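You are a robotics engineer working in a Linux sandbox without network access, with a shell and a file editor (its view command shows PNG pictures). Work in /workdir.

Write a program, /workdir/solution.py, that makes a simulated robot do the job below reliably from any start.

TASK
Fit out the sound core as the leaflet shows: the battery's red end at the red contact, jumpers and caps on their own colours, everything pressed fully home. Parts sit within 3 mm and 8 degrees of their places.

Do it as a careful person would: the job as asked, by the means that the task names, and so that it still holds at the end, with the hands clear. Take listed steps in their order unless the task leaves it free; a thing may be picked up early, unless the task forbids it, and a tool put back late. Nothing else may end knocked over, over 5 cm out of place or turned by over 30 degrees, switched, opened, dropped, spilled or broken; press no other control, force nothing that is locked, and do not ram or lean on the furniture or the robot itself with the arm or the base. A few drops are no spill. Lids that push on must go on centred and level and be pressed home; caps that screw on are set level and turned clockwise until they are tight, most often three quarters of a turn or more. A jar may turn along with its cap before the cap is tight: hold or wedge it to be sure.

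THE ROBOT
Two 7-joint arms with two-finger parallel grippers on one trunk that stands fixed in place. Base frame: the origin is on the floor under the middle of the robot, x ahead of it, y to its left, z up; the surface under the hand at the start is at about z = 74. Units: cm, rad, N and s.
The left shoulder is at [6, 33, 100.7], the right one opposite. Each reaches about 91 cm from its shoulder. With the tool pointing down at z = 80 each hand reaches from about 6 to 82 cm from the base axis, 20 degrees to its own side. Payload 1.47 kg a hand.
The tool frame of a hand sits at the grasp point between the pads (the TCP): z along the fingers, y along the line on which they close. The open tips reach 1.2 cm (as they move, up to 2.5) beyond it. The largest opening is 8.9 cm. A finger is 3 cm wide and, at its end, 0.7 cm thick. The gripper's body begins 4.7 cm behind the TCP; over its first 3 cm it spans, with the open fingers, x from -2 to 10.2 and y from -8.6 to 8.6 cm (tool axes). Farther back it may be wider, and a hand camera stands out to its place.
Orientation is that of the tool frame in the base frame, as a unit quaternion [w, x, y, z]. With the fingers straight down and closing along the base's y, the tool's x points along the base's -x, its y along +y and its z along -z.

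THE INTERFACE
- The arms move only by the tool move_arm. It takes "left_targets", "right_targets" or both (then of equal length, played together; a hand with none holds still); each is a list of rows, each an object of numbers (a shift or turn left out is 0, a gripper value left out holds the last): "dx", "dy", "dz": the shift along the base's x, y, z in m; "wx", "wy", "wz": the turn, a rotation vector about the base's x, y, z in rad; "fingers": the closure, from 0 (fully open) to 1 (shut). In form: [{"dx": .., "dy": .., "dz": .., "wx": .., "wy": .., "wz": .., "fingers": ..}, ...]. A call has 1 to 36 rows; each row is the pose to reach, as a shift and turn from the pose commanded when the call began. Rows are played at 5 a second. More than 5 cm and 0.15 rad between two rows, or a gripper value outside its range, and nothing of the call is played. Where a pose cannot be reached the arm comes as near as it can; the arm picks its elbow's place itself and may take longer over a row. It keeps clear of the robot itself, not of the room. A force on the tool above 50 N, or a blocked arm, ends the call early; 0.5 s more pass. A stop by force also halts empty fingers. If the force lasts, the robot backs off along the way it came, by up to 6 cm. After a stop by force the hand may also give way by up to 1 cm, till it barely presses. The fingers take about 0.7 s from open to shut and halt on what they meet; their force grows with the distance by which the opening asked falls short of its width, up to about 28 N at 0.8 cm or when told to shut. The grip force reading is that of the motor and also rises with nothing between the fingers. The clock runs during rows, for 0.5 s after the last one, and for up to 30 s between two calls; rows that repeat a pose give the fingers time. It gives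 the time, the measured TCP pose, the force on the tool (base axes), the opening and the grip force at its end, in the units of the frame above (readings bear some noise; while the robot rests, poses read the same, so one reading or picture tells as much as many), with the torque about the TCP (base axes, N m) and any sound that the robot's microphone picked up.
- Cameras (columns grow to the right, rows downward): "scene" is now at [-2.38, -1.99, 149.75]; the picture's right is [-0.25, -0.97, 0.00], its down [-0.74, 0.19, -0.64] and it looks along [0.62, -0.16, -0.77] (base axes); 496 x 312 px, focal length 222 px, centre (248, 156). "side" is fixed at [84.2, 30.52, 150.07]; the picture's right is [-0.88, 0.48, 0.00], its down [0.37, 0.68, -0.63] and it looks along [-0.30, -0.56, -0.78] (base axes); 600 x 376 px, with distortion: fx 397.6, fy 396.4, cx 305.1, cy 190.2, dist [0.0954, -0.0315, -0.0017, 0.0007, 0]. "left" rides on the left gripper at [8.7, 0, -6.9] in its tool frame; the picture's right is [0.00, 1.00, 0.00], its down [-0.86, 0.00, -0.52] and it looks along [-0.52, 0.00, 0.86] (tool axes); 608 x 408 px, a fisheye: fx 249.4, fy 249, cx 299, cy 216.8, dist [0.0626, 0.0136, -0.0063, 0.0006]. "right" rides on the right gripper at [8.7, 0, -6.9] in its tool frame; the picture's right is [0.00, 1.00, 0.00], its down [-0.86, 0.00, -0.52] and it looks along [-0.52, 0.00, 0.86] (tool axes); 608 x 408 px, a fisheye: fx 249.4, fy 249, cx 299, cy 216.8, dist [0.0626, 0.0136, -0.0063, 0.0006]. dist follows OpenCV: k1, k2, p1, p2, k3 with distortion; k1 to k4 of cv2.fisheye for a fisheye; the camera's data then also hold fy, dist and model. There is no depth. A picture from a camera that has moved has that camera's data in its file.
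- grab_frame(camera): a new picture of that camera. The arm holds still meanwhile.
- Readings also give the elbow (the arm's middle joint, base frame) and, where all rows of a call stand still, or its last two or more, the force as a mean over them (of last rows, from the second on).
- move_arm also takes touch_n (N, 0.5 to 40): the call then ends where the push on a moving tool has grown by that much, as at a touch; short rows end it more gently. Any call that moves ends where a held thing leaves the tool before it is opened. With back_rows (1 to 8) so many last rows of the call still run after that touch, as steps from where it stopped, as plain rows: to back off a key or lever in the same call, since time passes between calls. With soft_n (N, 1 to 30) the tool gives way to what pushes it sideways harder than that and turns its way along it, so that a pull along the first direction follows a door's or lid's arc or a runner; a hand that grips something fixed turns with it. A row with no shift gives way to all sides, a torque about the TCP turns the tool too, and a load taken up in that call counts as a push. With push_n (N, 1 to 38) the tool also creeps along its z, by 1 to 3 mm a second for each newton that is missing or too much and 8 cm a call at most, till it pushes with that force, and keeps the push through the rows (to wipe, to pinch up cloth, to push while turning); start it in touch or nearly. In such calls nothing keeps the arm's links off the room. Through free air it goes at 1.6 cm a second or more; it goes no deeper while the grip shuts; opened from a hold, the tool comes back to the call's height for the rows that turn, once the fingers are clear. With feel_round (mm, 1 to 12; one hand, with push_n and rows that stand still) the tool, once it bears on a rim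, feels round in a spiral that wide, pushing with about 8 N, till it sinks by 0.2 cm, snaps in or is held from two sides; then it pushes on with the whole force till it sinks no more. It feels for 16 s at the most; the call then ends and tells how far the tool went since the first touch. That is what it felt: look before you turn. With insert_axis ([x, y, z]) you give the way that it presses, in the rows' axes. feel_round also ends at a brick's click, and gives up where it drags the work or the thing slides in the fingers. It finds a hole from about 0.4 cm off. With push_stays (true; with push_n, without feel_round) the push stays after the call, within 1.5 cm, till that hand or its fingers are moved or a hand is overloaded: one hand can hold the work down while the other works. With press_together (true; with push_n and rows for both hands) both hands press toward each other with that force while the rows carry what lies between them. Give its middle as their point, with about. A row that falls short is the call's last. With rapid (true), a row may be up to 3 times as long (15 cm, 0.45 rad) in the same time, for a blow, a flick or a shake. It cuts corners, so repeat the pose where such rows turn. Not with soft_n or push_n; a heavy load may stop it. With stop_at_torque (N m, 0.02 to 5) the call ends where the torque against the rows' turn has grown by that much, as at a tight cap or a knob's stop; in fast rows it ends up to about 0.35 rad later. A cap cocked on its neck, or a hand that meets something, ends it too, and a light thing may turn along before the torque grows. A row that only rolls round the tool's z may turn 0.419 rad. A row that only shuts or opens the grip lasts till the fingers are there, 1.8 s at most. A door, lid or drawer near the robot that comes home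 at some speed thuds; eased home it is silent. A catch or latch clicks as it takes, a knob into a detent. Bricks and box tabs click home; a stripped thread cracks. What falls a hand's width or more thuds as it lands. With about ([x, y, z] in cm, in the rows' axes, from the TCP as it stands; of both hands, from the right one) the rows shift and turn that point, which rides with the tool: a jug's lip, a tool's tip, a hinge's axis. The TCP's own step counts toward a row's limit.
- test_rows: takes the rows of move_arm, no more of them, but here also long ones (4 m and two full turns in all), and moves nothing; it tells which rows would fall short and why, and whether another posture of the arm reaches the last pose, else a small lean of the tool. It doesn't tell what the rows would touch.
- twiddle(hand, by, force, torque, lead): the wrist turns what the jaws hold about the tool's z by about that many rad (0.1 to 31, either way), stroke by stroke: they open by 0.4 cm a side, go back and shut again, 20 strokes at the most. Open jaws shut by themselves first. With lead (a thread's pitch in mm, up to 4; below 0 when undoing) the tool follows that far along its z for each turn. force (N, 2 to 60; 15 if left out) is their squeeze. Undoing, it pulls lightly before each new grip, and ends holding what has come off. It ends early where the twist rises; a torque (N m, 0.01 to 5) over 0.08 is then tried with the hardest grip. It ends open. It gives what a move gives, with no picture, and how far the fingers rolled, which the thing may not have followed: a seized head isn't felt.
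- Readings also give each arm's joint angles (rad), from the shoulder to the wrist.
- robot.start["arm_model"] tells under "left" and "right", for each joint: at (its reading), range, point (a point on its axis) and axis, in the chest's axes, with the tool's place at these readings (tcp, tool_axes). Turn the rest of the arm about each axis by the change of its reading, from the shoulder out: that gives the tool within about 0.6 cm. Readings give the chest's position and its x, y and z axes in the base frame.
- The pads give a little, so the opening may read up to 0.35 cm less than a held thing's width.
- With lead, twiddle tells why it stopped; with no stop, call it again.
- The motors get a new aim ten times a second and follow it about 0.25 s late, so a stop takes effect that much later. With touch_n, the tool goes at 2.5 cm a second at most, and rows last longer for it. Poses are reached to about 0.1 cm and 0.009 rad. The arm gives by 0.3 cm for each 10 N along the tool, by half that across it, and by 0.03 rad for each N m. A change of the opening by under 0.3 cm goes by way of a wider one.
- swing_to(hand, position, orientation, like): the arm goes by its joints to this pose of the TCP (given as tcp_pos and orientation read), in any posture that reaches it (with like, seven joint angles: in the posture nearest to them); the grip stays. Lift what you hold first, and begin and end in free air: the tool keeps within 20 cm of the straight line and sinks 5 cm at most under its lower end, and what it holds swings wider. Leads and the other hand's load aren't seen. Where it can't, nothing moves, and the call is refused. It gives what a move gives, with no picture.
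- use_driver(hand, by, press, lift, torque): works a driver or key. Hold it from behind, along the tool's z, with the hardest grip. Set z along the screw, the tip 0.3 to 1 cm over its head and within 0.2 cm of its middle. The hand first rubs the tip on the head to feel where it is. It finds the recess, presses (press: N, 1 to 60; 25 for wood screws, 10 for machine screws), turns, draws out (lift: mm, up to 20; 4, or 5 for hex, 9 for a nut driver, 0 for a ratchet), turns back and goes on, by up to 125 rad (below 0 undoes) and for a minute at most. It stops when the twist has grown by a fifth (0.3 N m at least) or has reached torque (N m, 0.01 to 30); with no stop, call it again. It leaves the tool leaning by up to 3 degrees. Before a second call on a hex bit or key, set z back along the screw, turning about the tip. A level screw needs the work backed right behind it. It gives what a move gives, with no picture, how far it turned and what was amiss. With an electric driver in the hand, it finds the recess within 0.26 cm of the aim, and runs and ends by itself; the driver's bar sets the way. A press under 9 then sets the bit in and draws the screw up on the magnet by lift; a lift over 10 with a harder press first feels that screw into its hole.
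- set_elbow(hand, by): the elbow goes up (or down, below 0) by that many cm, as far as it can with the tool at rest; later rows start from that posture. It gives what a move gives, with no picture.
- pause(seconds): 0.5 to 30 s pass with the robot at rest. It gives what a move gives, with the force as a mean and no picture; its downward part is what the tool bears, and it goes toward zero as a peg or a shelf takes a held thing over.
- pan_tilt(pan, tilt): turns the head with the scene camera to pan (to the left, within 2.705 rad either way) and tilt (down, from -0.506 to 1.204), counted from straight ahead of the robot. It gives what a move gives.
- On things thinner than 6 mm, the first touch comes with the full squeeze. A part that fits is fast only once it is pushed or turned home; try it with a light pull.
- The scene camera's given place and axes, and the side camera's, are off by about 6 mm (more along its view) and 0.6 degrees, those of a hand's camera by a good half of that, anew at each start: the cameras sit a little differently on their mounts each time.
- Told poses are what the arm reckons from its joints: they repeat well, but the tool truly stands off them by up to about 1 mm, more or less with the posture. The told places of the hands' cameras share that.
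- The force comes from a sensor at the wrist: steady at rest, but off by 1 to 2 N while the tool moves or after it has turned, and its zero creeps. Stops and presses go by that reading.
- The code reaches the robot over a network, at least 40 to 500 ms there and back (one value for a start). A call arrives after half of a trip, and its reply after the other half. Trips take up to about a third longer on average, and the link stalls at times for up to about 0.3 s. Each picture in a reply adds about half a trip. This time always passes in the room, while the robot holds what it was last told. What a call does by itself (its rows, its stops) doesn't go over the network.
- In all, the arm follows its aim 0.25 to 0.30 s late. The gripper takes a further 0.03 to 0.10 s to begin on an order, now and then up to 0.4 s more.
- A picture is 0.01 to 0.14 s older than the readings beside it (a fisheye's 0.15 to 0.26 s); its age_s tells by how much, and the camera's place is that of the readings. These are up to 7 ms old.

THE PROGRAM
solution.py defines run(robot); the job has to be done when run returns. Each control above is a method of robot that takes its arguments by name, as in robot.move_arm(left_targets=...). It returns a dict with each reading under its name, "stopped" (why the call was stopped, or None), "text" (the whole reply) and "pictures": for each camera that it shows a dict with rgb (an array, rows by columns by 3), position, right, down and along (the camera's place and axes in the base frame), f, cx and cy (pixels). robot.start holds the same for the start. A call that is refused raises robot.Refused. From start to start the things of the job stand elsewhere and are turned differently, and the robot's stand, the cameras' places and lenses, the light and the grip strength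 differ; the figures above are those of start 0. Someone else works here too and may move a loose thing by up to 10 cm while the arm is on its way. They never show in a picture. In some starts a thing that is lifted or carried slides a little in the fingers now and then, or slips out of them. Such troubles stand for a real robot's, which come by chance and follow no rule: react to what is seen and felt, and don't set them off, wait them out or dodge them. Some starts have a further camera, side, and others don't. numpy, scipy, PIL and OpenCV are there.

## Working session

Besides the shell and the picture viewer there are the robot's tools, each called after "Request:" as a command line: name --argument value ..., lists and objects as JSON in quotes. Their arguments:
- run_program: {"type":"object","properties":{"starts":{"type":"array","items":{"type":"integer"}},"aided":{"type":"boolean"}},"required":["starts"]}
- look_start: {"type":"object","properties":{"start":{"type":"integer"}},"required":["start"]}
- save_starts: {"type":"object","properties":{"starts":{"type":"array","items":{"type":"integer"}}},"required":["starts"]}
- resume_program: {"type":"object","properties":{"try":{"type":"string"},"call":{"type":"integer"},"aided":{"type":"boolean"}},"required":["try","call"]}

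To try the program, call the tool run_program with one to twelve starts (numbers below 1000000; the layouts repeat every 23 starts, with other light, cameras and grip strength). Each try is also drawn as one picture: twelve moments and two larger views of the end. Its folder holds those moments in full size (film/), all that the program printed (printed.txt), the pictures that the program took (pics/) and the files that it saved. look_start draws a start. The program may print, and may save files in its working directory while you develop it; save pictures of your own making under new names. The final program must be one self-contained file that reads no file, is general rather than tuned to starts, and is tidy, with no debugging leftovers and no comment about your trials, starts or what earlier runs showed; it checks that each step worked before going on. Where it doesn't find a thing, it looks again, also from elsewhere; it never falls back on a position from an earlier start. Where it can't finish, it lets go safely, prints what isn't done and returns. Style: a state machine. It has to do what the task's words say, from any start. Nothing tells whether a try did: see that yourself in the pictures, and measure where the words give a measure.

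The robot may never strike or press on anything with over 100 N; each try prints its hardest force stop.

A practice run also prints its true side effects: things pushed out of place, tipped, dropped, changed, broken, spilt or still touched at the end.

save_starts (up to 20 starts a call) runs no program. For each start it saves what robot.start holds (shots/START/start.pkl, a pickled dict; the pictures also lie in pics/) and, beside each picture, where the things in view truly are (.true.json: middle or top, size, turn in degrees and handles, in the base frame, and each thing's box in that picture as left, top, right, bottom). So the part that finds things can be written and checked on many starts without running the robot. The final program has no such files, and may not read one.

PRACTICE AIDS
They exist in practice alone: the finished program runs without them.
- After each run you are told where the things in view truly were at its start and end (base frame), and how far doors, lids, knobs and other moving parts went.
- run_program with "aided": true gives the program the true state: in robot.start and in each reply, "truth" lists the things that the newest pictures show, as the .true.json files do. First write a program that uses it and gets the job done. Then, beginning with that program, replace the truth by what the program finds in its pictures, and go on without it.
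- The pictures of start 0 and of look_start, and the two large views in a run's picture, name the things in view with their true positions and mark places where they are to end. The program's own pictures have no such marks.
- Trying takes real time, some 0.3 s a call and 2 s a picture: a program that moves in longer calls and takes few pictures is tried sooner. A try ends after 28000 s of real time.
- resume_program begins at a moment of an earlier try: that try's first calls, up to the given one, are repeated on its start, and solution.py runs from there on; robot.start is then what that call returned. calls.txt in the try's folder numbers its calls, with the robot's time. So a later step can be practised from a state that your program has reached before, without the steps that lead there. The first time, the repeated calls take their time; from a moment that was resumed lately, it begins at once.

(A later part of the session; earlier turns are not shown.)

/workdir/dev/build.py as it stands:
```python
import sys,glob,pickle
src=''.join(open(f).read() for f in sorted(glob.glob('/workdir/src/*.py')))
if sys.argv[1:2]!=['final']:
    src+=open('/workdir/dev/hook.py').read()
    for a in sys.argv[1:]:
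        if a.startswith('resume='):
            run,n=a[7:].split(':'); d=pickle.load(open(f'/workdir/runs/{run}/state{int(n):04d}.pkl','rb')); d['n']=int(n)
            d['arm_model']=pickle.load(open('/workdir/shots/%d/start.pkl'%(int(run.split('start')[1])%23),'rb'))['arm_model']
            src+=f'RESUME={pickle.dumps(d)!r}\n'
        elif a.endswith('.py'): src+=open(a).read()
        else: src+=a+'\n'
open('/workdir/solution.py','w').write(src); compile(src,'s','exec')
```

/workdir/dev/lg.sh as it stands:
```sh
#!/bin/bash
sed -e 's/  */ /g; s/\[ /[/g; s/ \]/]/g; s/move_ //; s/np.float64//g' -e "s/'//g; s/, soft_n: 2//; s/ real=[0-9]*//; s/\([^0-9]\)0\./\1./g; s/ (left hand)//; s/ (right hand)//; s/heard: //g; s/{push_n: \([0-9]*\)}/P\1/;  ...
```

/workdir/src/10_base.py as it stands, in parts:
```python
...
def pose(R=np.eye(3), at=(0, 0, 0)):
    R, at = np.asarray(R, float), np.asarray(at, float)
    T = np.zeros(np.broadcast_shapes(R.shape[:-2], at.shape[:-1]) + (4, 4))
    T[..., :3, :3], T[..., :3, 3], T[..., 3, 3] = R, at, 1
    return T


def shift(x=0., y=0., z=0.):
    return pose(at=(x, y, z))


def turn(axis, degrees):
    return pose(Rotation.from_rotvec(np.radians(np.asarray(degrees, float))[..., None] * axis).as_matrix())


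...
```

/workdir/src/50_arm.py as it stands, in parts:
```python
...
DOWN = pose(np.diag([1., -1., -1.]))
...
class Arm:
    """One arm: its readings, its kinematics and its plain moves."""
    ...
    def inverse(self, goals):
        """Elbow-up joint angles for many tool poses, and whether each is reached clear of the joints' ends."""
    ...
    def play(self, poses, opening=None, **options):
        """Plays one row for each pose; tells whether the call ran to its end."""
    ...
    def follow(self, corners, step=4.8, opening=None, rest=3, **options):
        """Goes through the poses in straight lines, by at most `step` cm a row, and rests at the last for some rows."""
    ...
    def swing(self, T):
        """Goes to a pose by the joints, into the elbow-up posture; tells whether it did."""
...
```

```bash
cd /workdir; cat > dev/exp2.py <<'E'
def run(robot):
    a=Arm(robot,'left'); t=[0]
    def show(tag):
        q=a.inverse(a.pose[None])[0][0]; c=a.reply['clock']; print(tag,f'{c-t[0]:.1f}s',a.joints,'ideal',q[[0,1,3,5,6]]); t[0]=c
    P=lambda x,y,z,yaw=0,tilt=0: shift(x,y,z)@turn(Z,yaw)@turn(Y,-tilt)@DOWN
    print(a.swing(P(45,48,95))); show('park')
    a.follow([P(55,5,86)]); show('move')
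    a.play([a.pose@turn(Z,-23*k) for k in range(1,7)]); show('roll 138')
    a.play([a.pose@turn(Z,23*k) for k in range(1,7)]); show('roll back')
    a.follow([P(55,5,86,138)]); show('yaw 138')
    a.follow([P(55,5,86,0)]); show('yaw back')
    for p in ((45,30,86),(66,-10,86),(45,0,86),(62,35,86),(45,48,95)):
        a.follow([P(*p)]); show(str(p))
    a.follow([P(55,5,90,0,60)]); show('tilt')
    a.follow([P(55,5,90,0,0)]); show('tilt back')
    a.follow([P(55,5,90,120,0)]); show('yaw')
    print(a.swing(a.pose)); show('swing in place')
    print(a.swing(P(45,30,90,-120,30))); show('swing far')
    print(a.swing(P(55,0,90,90,0))); show('swing far')
E
python dev/build.py dev/exp2.py; /workdir/dev/lg.sh runs/013_start2/log.txt | grep -v 'set_e' | sed 's/STOP stopped.*got/T/' | sed -n '/pick \[switch/,$p' | grep -v '^plan\|^align\|^insert\|^check' | grep -A40 'pick \[switch\|\[cutoff' | sed -n '1,12p;60,90p' | cut -c1-150;  /workdir/dev/lg.sh runs/013_start7/log.txt | sed 's/STOP stopped.*got/T/' | grep -B14 'MISHAP' | cut -c1-200; grep -h seated runs/013_start{12,22}/log.txt | dev/lg.sh | cut -c9-90 | sed -n '6p;10,11p;21p;25,26p'
```

```text
pick [switch block] #149 t=329
 #153 T5 F [-.2 . .] o 2.76 
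 #154 G F [-.1 -.1 -.2] o .0 
 MISHAP the fingers did not close on the switch block
recover [switch block] #154 t=344
 #155 G F [-.2 . .1] o 2.8 
 #156 G F [-.1 -.1 .1] o 2.8 
inspect [switch block] #156 t=347
 q [.52] [-16.2 12.92 .74] -13/-21y-60
 left 2.2 15/21y-49 > 30/0y-90 True
pick [switch block] #162 t=360
 #165 T5 F [.2 .1 .] o 2.83 
inspect [cutoff pin] #215 t=467
 q [-.09]
search [cutoff pin] #221 t=482
 q [.53] missing []
 right 1.4 60/0y40 > -30/0y75 False
pick [cutoff pin] #228 t=501
 #234 T5 F [.1 .2 -.1] o 1.96 
 #235 G F [.3 .1 .5] o 1.4 
 hover q.52 [.02 .07 .] [. . .3]
carry [cutoff pin] #235 t=523
 REFUSED swing_to it found no way there; nothing moved
 MISHAP the right hand did not get to its goal
recover [cutoff pin] #241 t=534
 #242 G F [-.6 -.5 2.2] o 1.96 
 #243 G F [-.8 -.5 2.2] o 1.96 
inspect [cutoff pin] #243 t=537
 REFUSED move_arm row 1 steps farther than a row can; nothing moved
Traceback (most recent call last):
 File "solution.py", line 1571, in run
 try: j.run(traced(first))
 ~~~~~^^^^^^^^^^^^^^^
 File "solution.py", line 1447, in run
 state = state()
 File "solution.py", line 1564, in g
 try: nxt=state()
 ~~~~~^^
 File "solution.py", line 1316, in inspect
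 views = self.look_round(part.middle, 13.5, (105, 255))
 File "solution.py", line 1233, in look_round
 self.look(np.r_[at[:2], self.board[2, 3] + height] + turn(Z, angle)[:3, 0] * height / 2, at)
 ~~~~~~~~~^^^^^^^^^^^^^^^^^^^^^^^^^^^^^^^^^^^^^^^^^^^^^^^^^^^^^^^^^^^^^^^^^^^^^^^^^^^^^^^^^^^
check [clip] #157 t=330
 #160 set_e {hand: left, by: 25} F [.3 .1 -.6] o 3.31 q [-1.9 -1.09 1.98 1.38 1.01 1.32 -1.49] > [-2.33 -.74 2.76 1.43 .31 1.03 -1.17] 
 spine a.71 [. -.21 .02] [. .1 .8]
 seated q.59 [. . .] [.1 .1 .3] true [-.02 .15 -.01] 92.0 0
plan [clip] #162 t=339
 left 2.72 0/-0y70 > -0/0y-89 True
pick [clip] #162 t=339
 #165 set_e {hand: left, by: 25} F [.6 .1 .3] o 3.31 q [-2.33 -.97 2.27 1.31 .74 1.2 1.11] > [-2.73 -.77 2.93 1.35 .16 1.04 1.39] 
 #168 T5 F [.5 -.2 .6] o 3.31 
 #169 G F [.5 -.3 .6] o 2.68 
 hover q.66 [.06 .01 .] [. . -.7]
carry [clip] #169 t=355
 #173 set_e {hand: left, by: 25} F [.6 -.2 .] o 2.68 q [-2.59 -1.28 2.42 .5 -2.13 -1.25 2.29] > [-2.6 -1.29 2.42 .45 -2.13 -1.26 2.31] 
 REFUSED swing_to it found no way there; nothing moved
 MISHAP the left hand did not get to its goal
q.38 [.01 . -.05] [.1 -.4 -.2] true [.04 .04 .08] -90.0 0
q.41 [. . .05] [. -.1 .] true [.1 -.06 .08] -180.0 0
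q.37 [. . .04] [.1 -.2 .] true [.02 .08 .05] 110.0 0
q.40 [.01 . -.05] [.1 -.5 .2] true [.02 -.08 .02] -90.0 0
q.45 [. . .1] [.1 .1 .] true [.01 -.02 .06] 134.0 0
q.39 [. . .21] [.1 -.2 .] true [.06 -.05 .14] -155.0 0
```

Request:
run_program --starts '[2]' --aided true

```text
start 2: the program ran to its end; ended at 68 s after 20 calls; force stops 0; side effects: none; picture: runs/014_start2/film.png
truly, at the start (base frame, cm): speaker middle [57.0, 23.3, 76.4], turned 4.0 degrees; lens block middle [66.5, -40.4, 75.3], turned 82.0 degrees; copper light module middle [65.6, -4.6, 76.3], turned -141.0 degrees; purple crystal middle [50.3, -6.3, 76.4], turned 176.0 degrees; crystal cage middle [56.9, -30.5, 77.0], turned 148.0 degrees; green battery middle [50.1, 14.9, 76.0], turned 82.0 degrees; battery clip middle [45.2, 5.0, 75.1], turned 49.0 degrees; battery clip middle [67.5, 23.7, 76.2], turned -14.0 degrees; sound card middle [52.6, -23.3, 76.0], turned -178.0 degrees; red jumper middle [69.4, 5.1, 76.1], turned 117.0 degrees; white jumper middle [74.7, 0.8, 75.0], turned -176.0 degrees; cutoff pin middle [61.8, 20.8, 76.1], turned -70.0 degrees; switch block middle [73.7, 11.0, 75.9], turned -60.0 degrees; orange button cap middle [66.1, -24.5, 75.7], turned 58.0 degrees; blue button cap middle [64.1, -30.0, 75.7], turned -51.0 degrees; core spine middle [60.8, -5.2, 76.2], turned -90.0 degrees
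truly, at the end (base frame, cm): speaker middle [57.0, 23.3, 76.4], turned 4.0 degrees; lens block middle [66.5, -40.4, 75.3], turned 82.0 degrees; copper light module middle [65.6, -4.6, 76.3], turned -141.0 degrees; purple crystal middle [50.3, -6.3, 76.4], turned 176.0 degrees; crystal cage middle [56.9, -30.5, 77.0], turned 148.0 degrees; green battery middle [50.1, 14.9, 76.0], turned 82.0 degrees; battery clip middle [45.2, 5.0, 75.1], turned 49.0 degrees; battery clip middle [67.5, 23.7, 76.2], turned -14.0 degrees; sound card middle [52.6, -23.3, 76.0], turned -178.0 degrees; red jumper middle [69.4, 5.1, 76.1], turned 117.0 degrees; white jumper middle [74.7, 0.8, 75.0], turned -176.0 degrees; cutoff pin middle [61.8, 20.8, 76.1], turned -70.0 degrees; switch block middle [73.7, 11.0, 75.9], turned -60.0 degrees; orange button cap middle [66.1, -24.5, 75.7], turned 58.0 degrees; blue button cap middle [64.1, -30.0, 75.7], turned -51.0 degrees; core spine middle [60.8, -5.2, 76.2], turned -90.0 degrees
True
park 3.7s [-0.35 -0.15 -0.02  2.26  0.    1.03 -0.37] ideal [-0.37 -0.15  2.26  1.03 -0.37]
move 3.6s [ 0.21  0.45  0.36  1.79 -0.19  0.93  0.65] ideal [0.52 0.43 1.79 0.92 0.52]
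roll 138 2.1s [ 0.54  0.43 -0.02  1.79  0.01  0.92  2.93] ideal [0.52 0.43 1.79 0.92 2.93]
roll back 2.2s [ 0.18  0.46  0.39  1.79 -0.21  0.94  0.65] ideal [0.52 0.43 1.8  0.92 0.51]
yaw 138 6.1s [ 0.55  0.43 -0.03  1.79  0.01  0.93  2.92] ideal [0.52 0.43 1.79 0.92 2.93]
yaw back 6.2s [ 0.19  0.45  0.38  1.79 -0.2   0.93  0.65] ideal [0.52 0.42 1.8  0.92 0.51]
(45, 30, 86) 2.8s [-0.15 -0.1   0.22  2.48  0.03  0.75  0.05] ideal [ 0.08 -0.1   2.49  0.75  0.08]
(66, -10, 86) 3.2s [ 0.56  1.23  0.25  0.43 -0.23  1.5   0.66] ideal [0.61 1.19 0.55 1.46 0.61]
(45, 0, 86) 2.8s [ 0.45  0.27  0.27  2.03 -0.1   0.85  0.78] ideal [0.7  0.26 2.03 0.84 0.71]
(62, 35, 86) 3.4s [-0.05  0.41  0.02  1.81 -0.01  0.91 -0.03] ideal [-0.04  0.41  1.82  0.91 -0.04]
(45, 48, 95) 2.6s [-0.24 -0.15 -0.12  2.26 -0.02  1.03 -0.35] ideal [-0.37 -0.15  2.26  1.03 -0.37]
tilt 3.6s [-1.2  -0.91  1.78  2.47 -0.11 -0.31  1.18] ideal [0.64 0.17 2.28 0.59 2.4 ]
tilt back 3.1s [-2.09 -0.45  2.52  1.74  0.29  1.05  0.33] ideal [0.52 0.37 1.75 1.02 0.52]
yaw 5.6s [-1.82 -0.6   2.15  1.72  0.55  1.14  2.26] ideal [0.52 0.38 1.74 1.03 2.61]
True
swing in place 3.8s [0.52 0.38 0.   1.74 0.   1.02 2.61] ideal [0.52 0.38 1.74 1.03 2.61]
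True
swing far 6.8s [-0.19  0.07  0.04  2.17  0.42  1.27 -2.44] ideal [-0.15  0.07  2.17  1.27 -2.45]
True
swing far 6.3s [ 0.6   0.47 -0.01  1.61  0.01  1.07  2.16] ideal [0.59 0.47 1.61 1.07 2.16]
```

```bash
cd /workdir && ls && wc -l src/* && cat src/10_base.py src/20_mesh.py
```

```text
dev
pics
runs
shots
solution.py
src
start0
tab.py
   78 src/10_base.py
  122 src/20_mesh.py
   90 src/25_models.py
   66 src/27_kinds.py
  139 src/30_view.py
  161 src/40_colour.py
   69 src/42_board.py
   97 src/44_search.py
  147 src/50_arm.py
  152 src/60_plan.py
   10 src/65_steps.py
  135 src/70_bench.py
  189 src/80_job.py
 1455 total
"""Fits out the sound core in the leaflet's order.

Lengths are in cm and poses are 4 x 4 matrices in the base frame. A part's own frame lies in the middle
of its underside as it is fitted, with x along the spine from the speaker towards the lens.
"""
import collections
import contextlib
import functools
import itertools
import re

import cv2
import numpy as np
from scipy.linalg import block_diag
from scipy.spatial.transform import Rotation

X, Y, Z = np.eye(3)
HANDS = ('left', 'right')


# ---------------------------------------------------------------- poses

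def unit(v):
    return v / np.maximum(np.linalg.norm(v, axis=-1, keepdims=True), 1e-12)


def pose(R=np.eye(3), at=(0, 0, 0)):
    R, at = np.asarray(R, float), np.asarray(at, float)
    T = np.zeros(np.broadcast_shapes(R.shape[:-2], at.shape[:-1]) + (4, 4))
    T[..., :3, :3], T[..., :3, 3], T[..., 3, 3] = R, at, 1
    return T


def shift(x=0., y=0., z=0.):
    return pose(at=(x, y, z))


def turn(axis, degrees):
    return pose(Rotation.from_rotvec(np.radians(np.asarray(degrees, float))[..., None] * axis).as_matrix())


def inv(T):
    R = np.swapaxes(T[..., :3, :3], -1, -2)
    return pose(R, -(R @ T[..., :3, 3:])[..., 0])


def apply(T, points):
    """Moves one point or a list of points by one pose or by each of many poses."""
    points = np.asarray(points)
    moved = points @ np.swapaxes(T[..., :3, :3], -1, -2)
    return moved + (T[..., :3, 3] if points.ndim == 1 else T[..., None, :3, 3])


def twist(delta, about=(0, 0, 0)):
    """The motion of a shift delta[:3] and a turn delta[3:] round the point `about`."""
    delta, about = np.asarray(delta, float), np.asarray(about, float)
    R = Rotation.from_rotvec(delta[..., 3:]).as_matrix()
    return pose(R, about + delta[..., :3] - (R @ about[..., None])[..., 0])


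def untwist(T, about=(0, 0, 0)):
    about = np.asarray(about, float)
    return np.r_[apply(T, about) - about, Rotation.from_matrix(T[:3, :3]).as_rotvec()]


def angle_between(A, B):
    """The turn from one pose to another, in degrees."""
    trace = np.einsum('...ij,...ij->...', A[..., :3, :3], B[..., :3, :3])
    return np.degrees(np.arccos(np.clip((trace - 1) / 2, -1, 1)))


def swing_onto(a, b):
    """The least turn that takes the direction a to the direction b."""
    axis = np.cross(a, b)
    if np.linalg.norm(axis) < 1e-9:
        axis = np.cross(a, X if abs(a[0]) < 0.9 else Y)
    return turn(unit(axis), np.degrees(np.arccos(np.clip(np.dot(a, b), -1, 1))))


# ---------------------------------------------------------------- shapes

class Solid:
    """A surface through a series of rings: from the underside outwards, up, and in again over the top."""

    def __init__(self, rings, paint, rounding=0.):
        self.rings, self.rounding = np.asarray(rings, float), rounding
        self.paint = [paint] * (len(rings) - 1) if isinstance(paint, str) else paint

    def moved(self, T):
        return Solid(apply(T, self.rings), self.paint, self.rounding)


def frame(profile, paint, at=(0, 0), rounding=0.):
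    """A rectangular solid; the profile lists half length, half width and height."""
    rings = [[(at[0] + i * a, at[1] + j * b, z) for i, j in ((1, -1), (1, 1), (-1, 1), (-1, -1))]
             for a, b, z in profile]
    return Solid(rings, paint, rounding)


def box(length, width, low, high, paint, at=(0, 0), rounding=0.):
    a, b = length / 2, width / 2
    return frame([(0, 0, low), (a, b, low), (a, b, high), (0, 0, high)], paint, at, rounding)


def lathe(profile, paint, at=(0, 0), sides=24):
    """A round solid; the profile lists radius and height."""
    a = np.arange(sides) * 2 * np.pi / sides
    return Solid([np.c_[at[0] + r * np.cos(a), at[1] + r * np.sin(a), np.full(sides, z)] for r, z in profile], paint)


def pocket(length, width, low, high, wall, lead, paint, x):
    """Four walls round a hollow of that length and width, with a lead-in at their top."""
    a, b = length / 2, width / 2
    return frame([(a, b, low), (a + wall, b + wall, low), (a + wall, b + wall, high), (a + lead, b + lead, high),
                  (a, b, high - lead), (a, b, low)], paint, (x, 0))


class Shape:
    """Solids as faces to hide things behind, with points along their edges and over their surface."""

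    def __init__(self, solids, spacing=0.12, grain=0.2):
        self.solids, quads, paints, edges = solids, [], [], []
        for solid in solids:
            r, s = solid.rings, np.roll(solid.rings, -1, 1)
            faces = np.stack([r[:-1], s[:-1], s[1:], r[1:]], 2)
            normals = unit(np.cross(faces[:, :, 2] - faces[:, :, 0], faces[:, :, 3] - faces[:, :, 1]))
            quads.append(faces.reshape(-1, 4, 3))
            paints += [p for p in solid.paint for _ in r[0]]
            for k, j in np.ndindex(normals.shape[:2]):
                pairs = [(r[k + 1, j], normals[k, j - 1], False)]
                if k:
                    pairs.append((s[k, j], normals[k - 1, j], solid.paint[k] != solid.paint[k - 1]))
                for end, other, border in pairs:
                    bend = normals[k, j] @ other
                    if border or bend < 0.9999:
                        edges.append(np.r_[r[k, j], end, normals[k, j], other, border or bend < 0.85, solid.rounding])
        self.quads, self.paints, self.lines = np.concatenate(quads), np.array(paints), np.array(edges)
        areas = np.cross(self.quads[:, 2] - self.quads[:, 0], self.quads[:, 3] - self.quads[:, 1]) / 2
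        self.normals, self.paint_names = unit(areas), sorted(set(paints))
        self.corners = np.unique(self.quads.reshape(-1, 3).round(4), axis=0)
        self.low, self.high = self.corners.min(0), self.corners.max(0)
        self.middle = (self.low + self.high) / 2
        self.radius = np.linalg.norm(self.corners - self.middle, axis=1).max()
        self.sample_edges(spacing)
        self.sample_surface(np.linalg.norm(areas, axis=1), grain)

    def sample_edges(self, spacing):
        lengths = np.linalg.norm(self.lines[:, 3:6] - self.lines[:, :3], axis=1)
        counts = np.maximum(1, np.round(lengths / spacing)).astype(int)
        self.line_of = np.repeat(np.arange(len(counts)), counts)
        self.share = np.concatenate([(np.arange(n) + 0.5) / n for n in counts])
        line = self.lines[self.line_of]
        self.along = unit(line[:, 3:6] - line[:, :3])
        self.sides = line[:, 6:12].reshape(-1, 2, 3)
        self.crease, self.rounding = line[:, 12] > 0, line[:, 13]
        self.edge = line[:, :3] + self.share[:, None] * (line[:, 3:6] - line[:, :3])
        self.span = (lengths / counts)[self.line_of]

    def sample_surface(self, areas, grain):
        count = int(areas.sum() / grain ** 2)
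        steps = np.arange(count) + 0.5
        face = np.searchsorted(np.cumsum(areas), steps / count * areas.sum())
        q = self.quads[face]
        w0, w1 = np.linalg.norm(q[:, 1] - q[:, 0], axis=1), np.linalg.norm(q[:, 2] - q[:, 3], axis=1)
        u, t = steps * 0.7548776662 % 1, steps * 0.5698402910 % 1
        v = t * (w0 + w1) / (w0 + np.sqrt((1 - t) * w0 ** 2 + t * w1 ** 2) + 1e-12)
        weights = np.c_[(1 - u) * (1 - v), u * (1 - v), u * v, (1 - u) * v]
        self.skin = np.einsum('nk,nki->ni', weights, q)
        self.skin_normal, self.skin_paint, self.skin_area = self.normals[face], self.paints[face], grain ** 2
        cloud = np.r_[self.corners, self.edge[self.crease], self.skin]
        self.cloud = cloud[np.unique(np.floor(cloud / grain + 0.37), axis=0, return_index=True)[1]]

    def hides(self, eye, points, slack=0.03):
        """Which of the points lie behind this shape as seen from the eye (all in the shape's frame)."""
        height = np.einsum('fi,fi->f', eye - self.quads[:, 0], self.normals)
        hidden = np.zeros(len(points), bool)
        rays = (points - eye).astype(np.float32)
        to_middle = self.middle - eye
        near = np.flatnonzero(np.linalg.norm(np.cross(unit(rays), to_middle), axis=1) < self.radius)
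        quads = self.quads[height > 0] - eye
        if len(near) and len(quads):
            rays = rays[near]
            inside = rays @ self.normals[height > 0].T.astype(np.float32) + height[height > 0] < -slack
            for k in range(4):
                inside &= rays @ np.cross(quads[:, k], quads[:, k - 3]).T.astype(np.float32) <= 1e-6
            hidden[near] = inside.any(1)
        return hidden

    def outline(self, eye):
        """The edge points that show from the eye: index, place, and the way in which their picture moves."""
        facing = np.einsum('nki,ni->nk', self.sides, unit(eye - self.edge)) > 0
        rim = facing[:, 0] != facing[:, 1]
        index = np.flatnonzero(rim | (facing[:, 0] & self.crease))
        index = index[~self.hides(eye, self.edge[index])]
        at, outward, rim = self.edge[index], self.sides[index].sum(1), rim[index]
        across = unit(np.cross(eye - at, self.along[index]))
        across *= np.where(np.einsum('ni,ni->n', across, outward) < 0, -1, 1)[:, None]
        at = at + self.rounding[index, None] * (np.where(rim[:, None], across, unit(outward)) - outward)
        return index, at, across, rim
```

```bash
cd /workdir && cat src/25_models.py src/27_kinds.py
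```

```text
# ---------------------------------------------------------------- the kit

BOARD = np.array([33.97, 11.96, 1.1])
FLOOR = 0.6
LEAFLET, LEAN, WALLS, FRONT = (21, 18.2), 0.5, (58, 38), 31


def faces(radii, paint, length, height):
    """Rings of paint on both end faces of a block."""
    disc = lathe([(r, length / 2) for r in radii], paint)
    return [disc.moved(shift(z=height / 2) @ turn(Y, side)) for side in (90, -90)]


def post(length, x, inner, thick, high, lead, paint, yaw):
    """An upright that stands `inner` off the middle line, with a lead-in towards that line."""
    cuts = ((inner, FLOOR), (inner, high - lead), (inner + lead, high))
    rings = [[(x + i * length / 2, y, z) for i, y in ((1, near), (1, inner + thick), (-1, inner + thick), (-1, near))]
             for near, z in cuts]
    return Solid(rings + [[(x, inner + (lead + thick) / 2, high)] * 4], paint).moved(turn(Z, yaw))


def spine_solids():
    solids = [box(30.15, 3.6, 0, FLOOR, 'grey', rounding=0.2)]
    for length, width, x, high in ((1.2, 2.6, -13.77, 1.49), (4.8, 2.4, -2.59, 1.09), (4.0, 2.2, 4.6, 1.19),
                                   (2.0, 2.4, 11.9, 1.49), (1.1, 2.6, 14.14, 1.49)):
        solids.append(pocket(length + 0.04, width + 0.04, FLOOR, high, 0.33, 0.13, 'grey', x))
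    cradle = [post(1.86, 0, 3.28, 0.31, 2.28, 0.15, paint, yaw) for paint, yaw in (('red', -90), ('black', 90))]
    cradle += [post(length, side * x, 0.92, 0.43, 1.69, 0.13, 'grey', yaw)
               for length, x in ((0.86, 2.87), (0.3, 1.21)) for side in (1, -1) for yaw in (0, 180)]
    solids += [solid.moved(shift(-9.18)) for solid in cradle]
    for x, outer, inner, high, paint in ((1.21, 0.7, 0.29, 1.77, 'steel'), (8.6, 1.01, 0.73, 1.29, 'brass')):
        solids.append(lathe([(inner, FLOOR), (outer, FLOOR), (outer, high), (inner + 0.08, high),
                             (inner, high - 0.08), (inner, FLOOR)], paint, (x, 0)))
    return solids


def jumper(paint):
    return [box(1.2, 1.6, 0.7, 1.93, paint, rounding=0.08), box(0.97, 1.37, 0, 0.7, paint)]


def cap(paint):
    profile = [(0, 0.8), (0.31, 0.8), (0.31, 0.1), (0.41, 0), (0.75, 0), (0.75, 1.02), (0.6, 1.17), (0, 1.17)]
    return [lathe(profile, ['black'] * 2 + [paint] * 5)]


def kit_solids():
    stem = [(0.78, 1.56), (0.76, 1.56), (0.29, 1.56), (0.29, 2.32), (0, 2.32)]
    return {
        'speaker': [box(1.2, 2.6, 0, 2.6, 'black', rounding=0.2)]
        + faces((1.16, 1.14, 0.42, 0), ['black', 'cone', 'bronze'], 1.24, 2.6),
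        'battery': [lathe([(0, -3.24), (0.9, -3.24), (0.9, 1.98), (0.9, 3.24), (0, 3.24)],
                          ['green', 'green', 'red', 'red']).moved(shift(z=0.9) @ turn(Y, 90))],
        'clip': [box(0.99, 2.72, 1.85, 2.24, 'yellow', rounding=0.05)]
        + [box(0.99, 0.42, 0, 1.85, 'yellow', (0, y), 0.05) for y in (1.15, -1.15)],
        'sound card': [frame([(0, 0, 0), (2.38, 1.18, 0), (2.38, 1.18, 1.03), (2.38, 1.18, 1.25), (0, 0, 1.25)],
                             ['black', 'black', 'green', 'green']), box(1.0, 1.2, 1.25, 1.35, 'black')]
        + [pocket(1.0, 1.4, 1.25, 1.86, 0.34, 0.135, paint, x) for paint, x in (('red', -1.4), ('white', 1.4))],
        'switch block': [box(4.0, 2.2, 0, 1.55, 'slate', rounding=0.16)]
        + [lathe(stem, ['slate'] + [paint] * 3, (x, 0)) for paint, x in (('orange', -1.1), ('blue', 1.1))],
        'red jumper': jumper('red'),
        'white jumper': jumper('white'),
        'cutoff pin': [lathe([(0, 0), (0.18, 0), (0.26, 0.08), (0.26, 0.9), (0.7, 0.9), (0.7, 2.0), (0.6, 2.1), (0, 2.1)],
                             'steel')],
        'orange cap': cap('orange'),
        'blue cap': cap('blue'),
        'crystal': [lathe([(0, 0), (0.7, 0), (0.7, 1.8), (0, 2.58)], 'purple', sides=6).moved(turn(Z, 30))],
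        'light module': [box(2.0, 2.39, 0, 2.39, 'copper', rounding=0.08)]
        + faces((0.54, 0.52, 0), ['copper', 'lamp'], 2.04, 2.39),
        'lens': [box(1.1, 2.58, 0, 2.58, 'teal', rounding=0.17)] + faces((1.1, 1.08, 0), ['teal', 'glass'], 1.16, 2.58),
        'cage': [lathe([(1.04, 0.68), (1.04, 0.1), (1.14, 0), (1.4, 0), (1.4, 0.68), (1.04, 0.68)], 'brass'),
                 lathe([(0, 2.76), (1.4, 2.76), (1.4, 3.68), (1.2, 3.88), (0, 3.88)], 'brass')]
        + [box(0.25, 0.4, 0.68, 2.76, 'brass', (1.235, 0)).moved(turn(Z, yaw)) for yaw in range(0, 360, 60)],
    }


def finger_shape(side):
    """The end of one finger: its pad faces -y and its tip lies at z = 0."""
    return Shape([box(2.72, 0.33, -3.75, -0.075, 'black', (-0.08 * side, 0.165), 0.05),
                  box(2.88, 0.51, -3.8, 0, 'black', (0, 0.585), 0.05), box(1.6, 0.53, -3.8, -1.1, 'black', (0, 1.105))], 0.2, 1.)


SPINE, FINGERS = Shape(spine_solids(), 0.15, 0.25), (finger_shape(1), finger_shape(-1))
PLATE = Shape([box(2 * BOARD[0], 2 * BOARD[1], -BOARD[2], 0, 'tan')], 0.5, 5.)
FITTINGS = Shape([box(2.32, 2.32, 0, 1.08, 'wood', (4, 7.5))]
                 + [box(0.97, 2.86, 0, 0.44, 'wood', (x, 0)) for x in (15.64, -15.64)]
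                 + [box(7.96, 0.97, 0, 0.44, 'wood', (0, y)) for y in (2.36, -2.36)]
                 + [box(0.46, 0.46, 0, 0.65, 'wood', (-26 + x, -7.5 + y)) for x in (2.52, -2.52) for y in (1.12, -1.12)])
KNUCKLE = Shape([frame([(0, 0, -9), (1.3, 3.6, -9), (1.3, 1.1, -3.3), (0, 0, -3.3)], 'black', (0, 1.3))], 9., 9.)


class Kind:
    """One sort of part: its shape, the turns that leave it as it is, and the ways in which it can lie."""

    def __init__(self, name, solids, axis=Z, folds=1, two_faced=False, looks=None):
        self.name, self.shape, self.axis, self.round = name, Shape(solids), axis, folds == ROUND
        self.turns = self.likeness(folds, two_faced)
        self.looks = self.likeness(looks or folds, two_faced)
        self.tells = [paint for paint in self.shape.paint_names if (self.shape.skin_paint == paint).mean() > 0.08]
        self.faint = self.tells[0] in ('steel', 'white')
        rests = [swing_onto(down, -Z) for down in (-Z, Z, Y, -Y, X, -X)]
        self.rests = self.distinct([turn(Z, yaw) @ rest for rest in rests for yaw in range(0, 360, 15)], 5, self.looks)

    def likeness(self, folds, two_faced):
        turns = turn(self.axis, np.arange(folds) * 360 / folds)
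        turns = np.r_[turns, turns @ turn(Z, 180)] if two_faced else turns
        return shift(*self.shape.middle) @ turns @ shift(*-self.shape.middle)

    def distinct(self, poses, degrees, turns):
        """The poses without those that, but for one of the turns, are near an earlier one."""
        kept = np.empty((0, 4, 4))
        for T in poses:
            if not (angle_between(kept[:, None], T @ turns) < degrees).any():
                kept = np.r_[kept, T[None]]
        return kept

    def laid(self, poses, at, height):
        """The poses moved so that the middle lies over `at` and the lowest point at that height."""
        poses = poses.copy()
        poses[..., :2, 3] += at[:2] - apply(poses, self.shape.middle)[..., :2]
        poses[..., 2, 3] += height - apply(poses, self.shape.corners)[..., 2].min(-1)
        return poses

    def nearest(self, T, goal):
        """The pose nearest to T that puts the part at the goal."""
        if not self.round:
            goals = goal @ self.turns
            return goals[angle_between(goals, T).argmin()]
        T = swing_onto(T[:3, :3] @ self.axis, goal[:3, :3] @ self.axis) @ T
        return shift(*apply(goal, self.shape.middle) - apply(T, self.shape.middle)) @ T

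    def rolled_level(self, T):
        """A round part that lies on its side, rolled so that its y is level; any other pose as it is."""
        axis = T[:3, :3] @ self.axis
        if not self.round or abs(axis[2]) > 0.98:
            return T
        level = unit(np.cross(Z, axis))
        roll = turn(self.axis, np.degrees(np.arctan2(np.cross(T[:3, 1], level) @ axis, T[:3, 1] @ level)))
        return T @ shift(*self.shape.middle) @ roll @ shift(*-self.shape.middle)

    def unsteadiness(self, T):
        """A cost for leaving the part in that pose: none on a broad foot, endless where it would topple."""
        corners = apply(T, self.shape.corners) - apply(T, self.shape.middle)
        foot = corners[corners[:, 2] < corners[:, 2].min() + 0.03]
        if self.round and abs(T[2, :3] @ self.axis) < 0.1:
            return 1.
        lean = (foot @ turn(Z, np.arange(0, 360, 15))[:, :3, 0].T).max(0).min() / -corners[:, 2].min()
        return 0. if lean > 0.3 else 12. if lean > 0.12 else np.inf


ROUND = 24
LIKENESS = {'speaker': (X, 4, True), 'lens': (X, 4, True), 'light module': (X, 4, True), 'battery': (X, ROUND),
            'clip': (Z, 2), 'red jumper': (Z, 2), 'white jumper': (Z, 2), 'crystal': (Z, 6), 'cutoff pin': (Z, ROUND),
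            'orange cap': (Z, ROUND), 'blue cap': (Z, ROUND), 'cage': (Z, ROUND, False, 6)}
KINDS = {name: Kind(name, solids, *LIKENESS.get(name, ())) for name, solids in kit_solids().items()}
```

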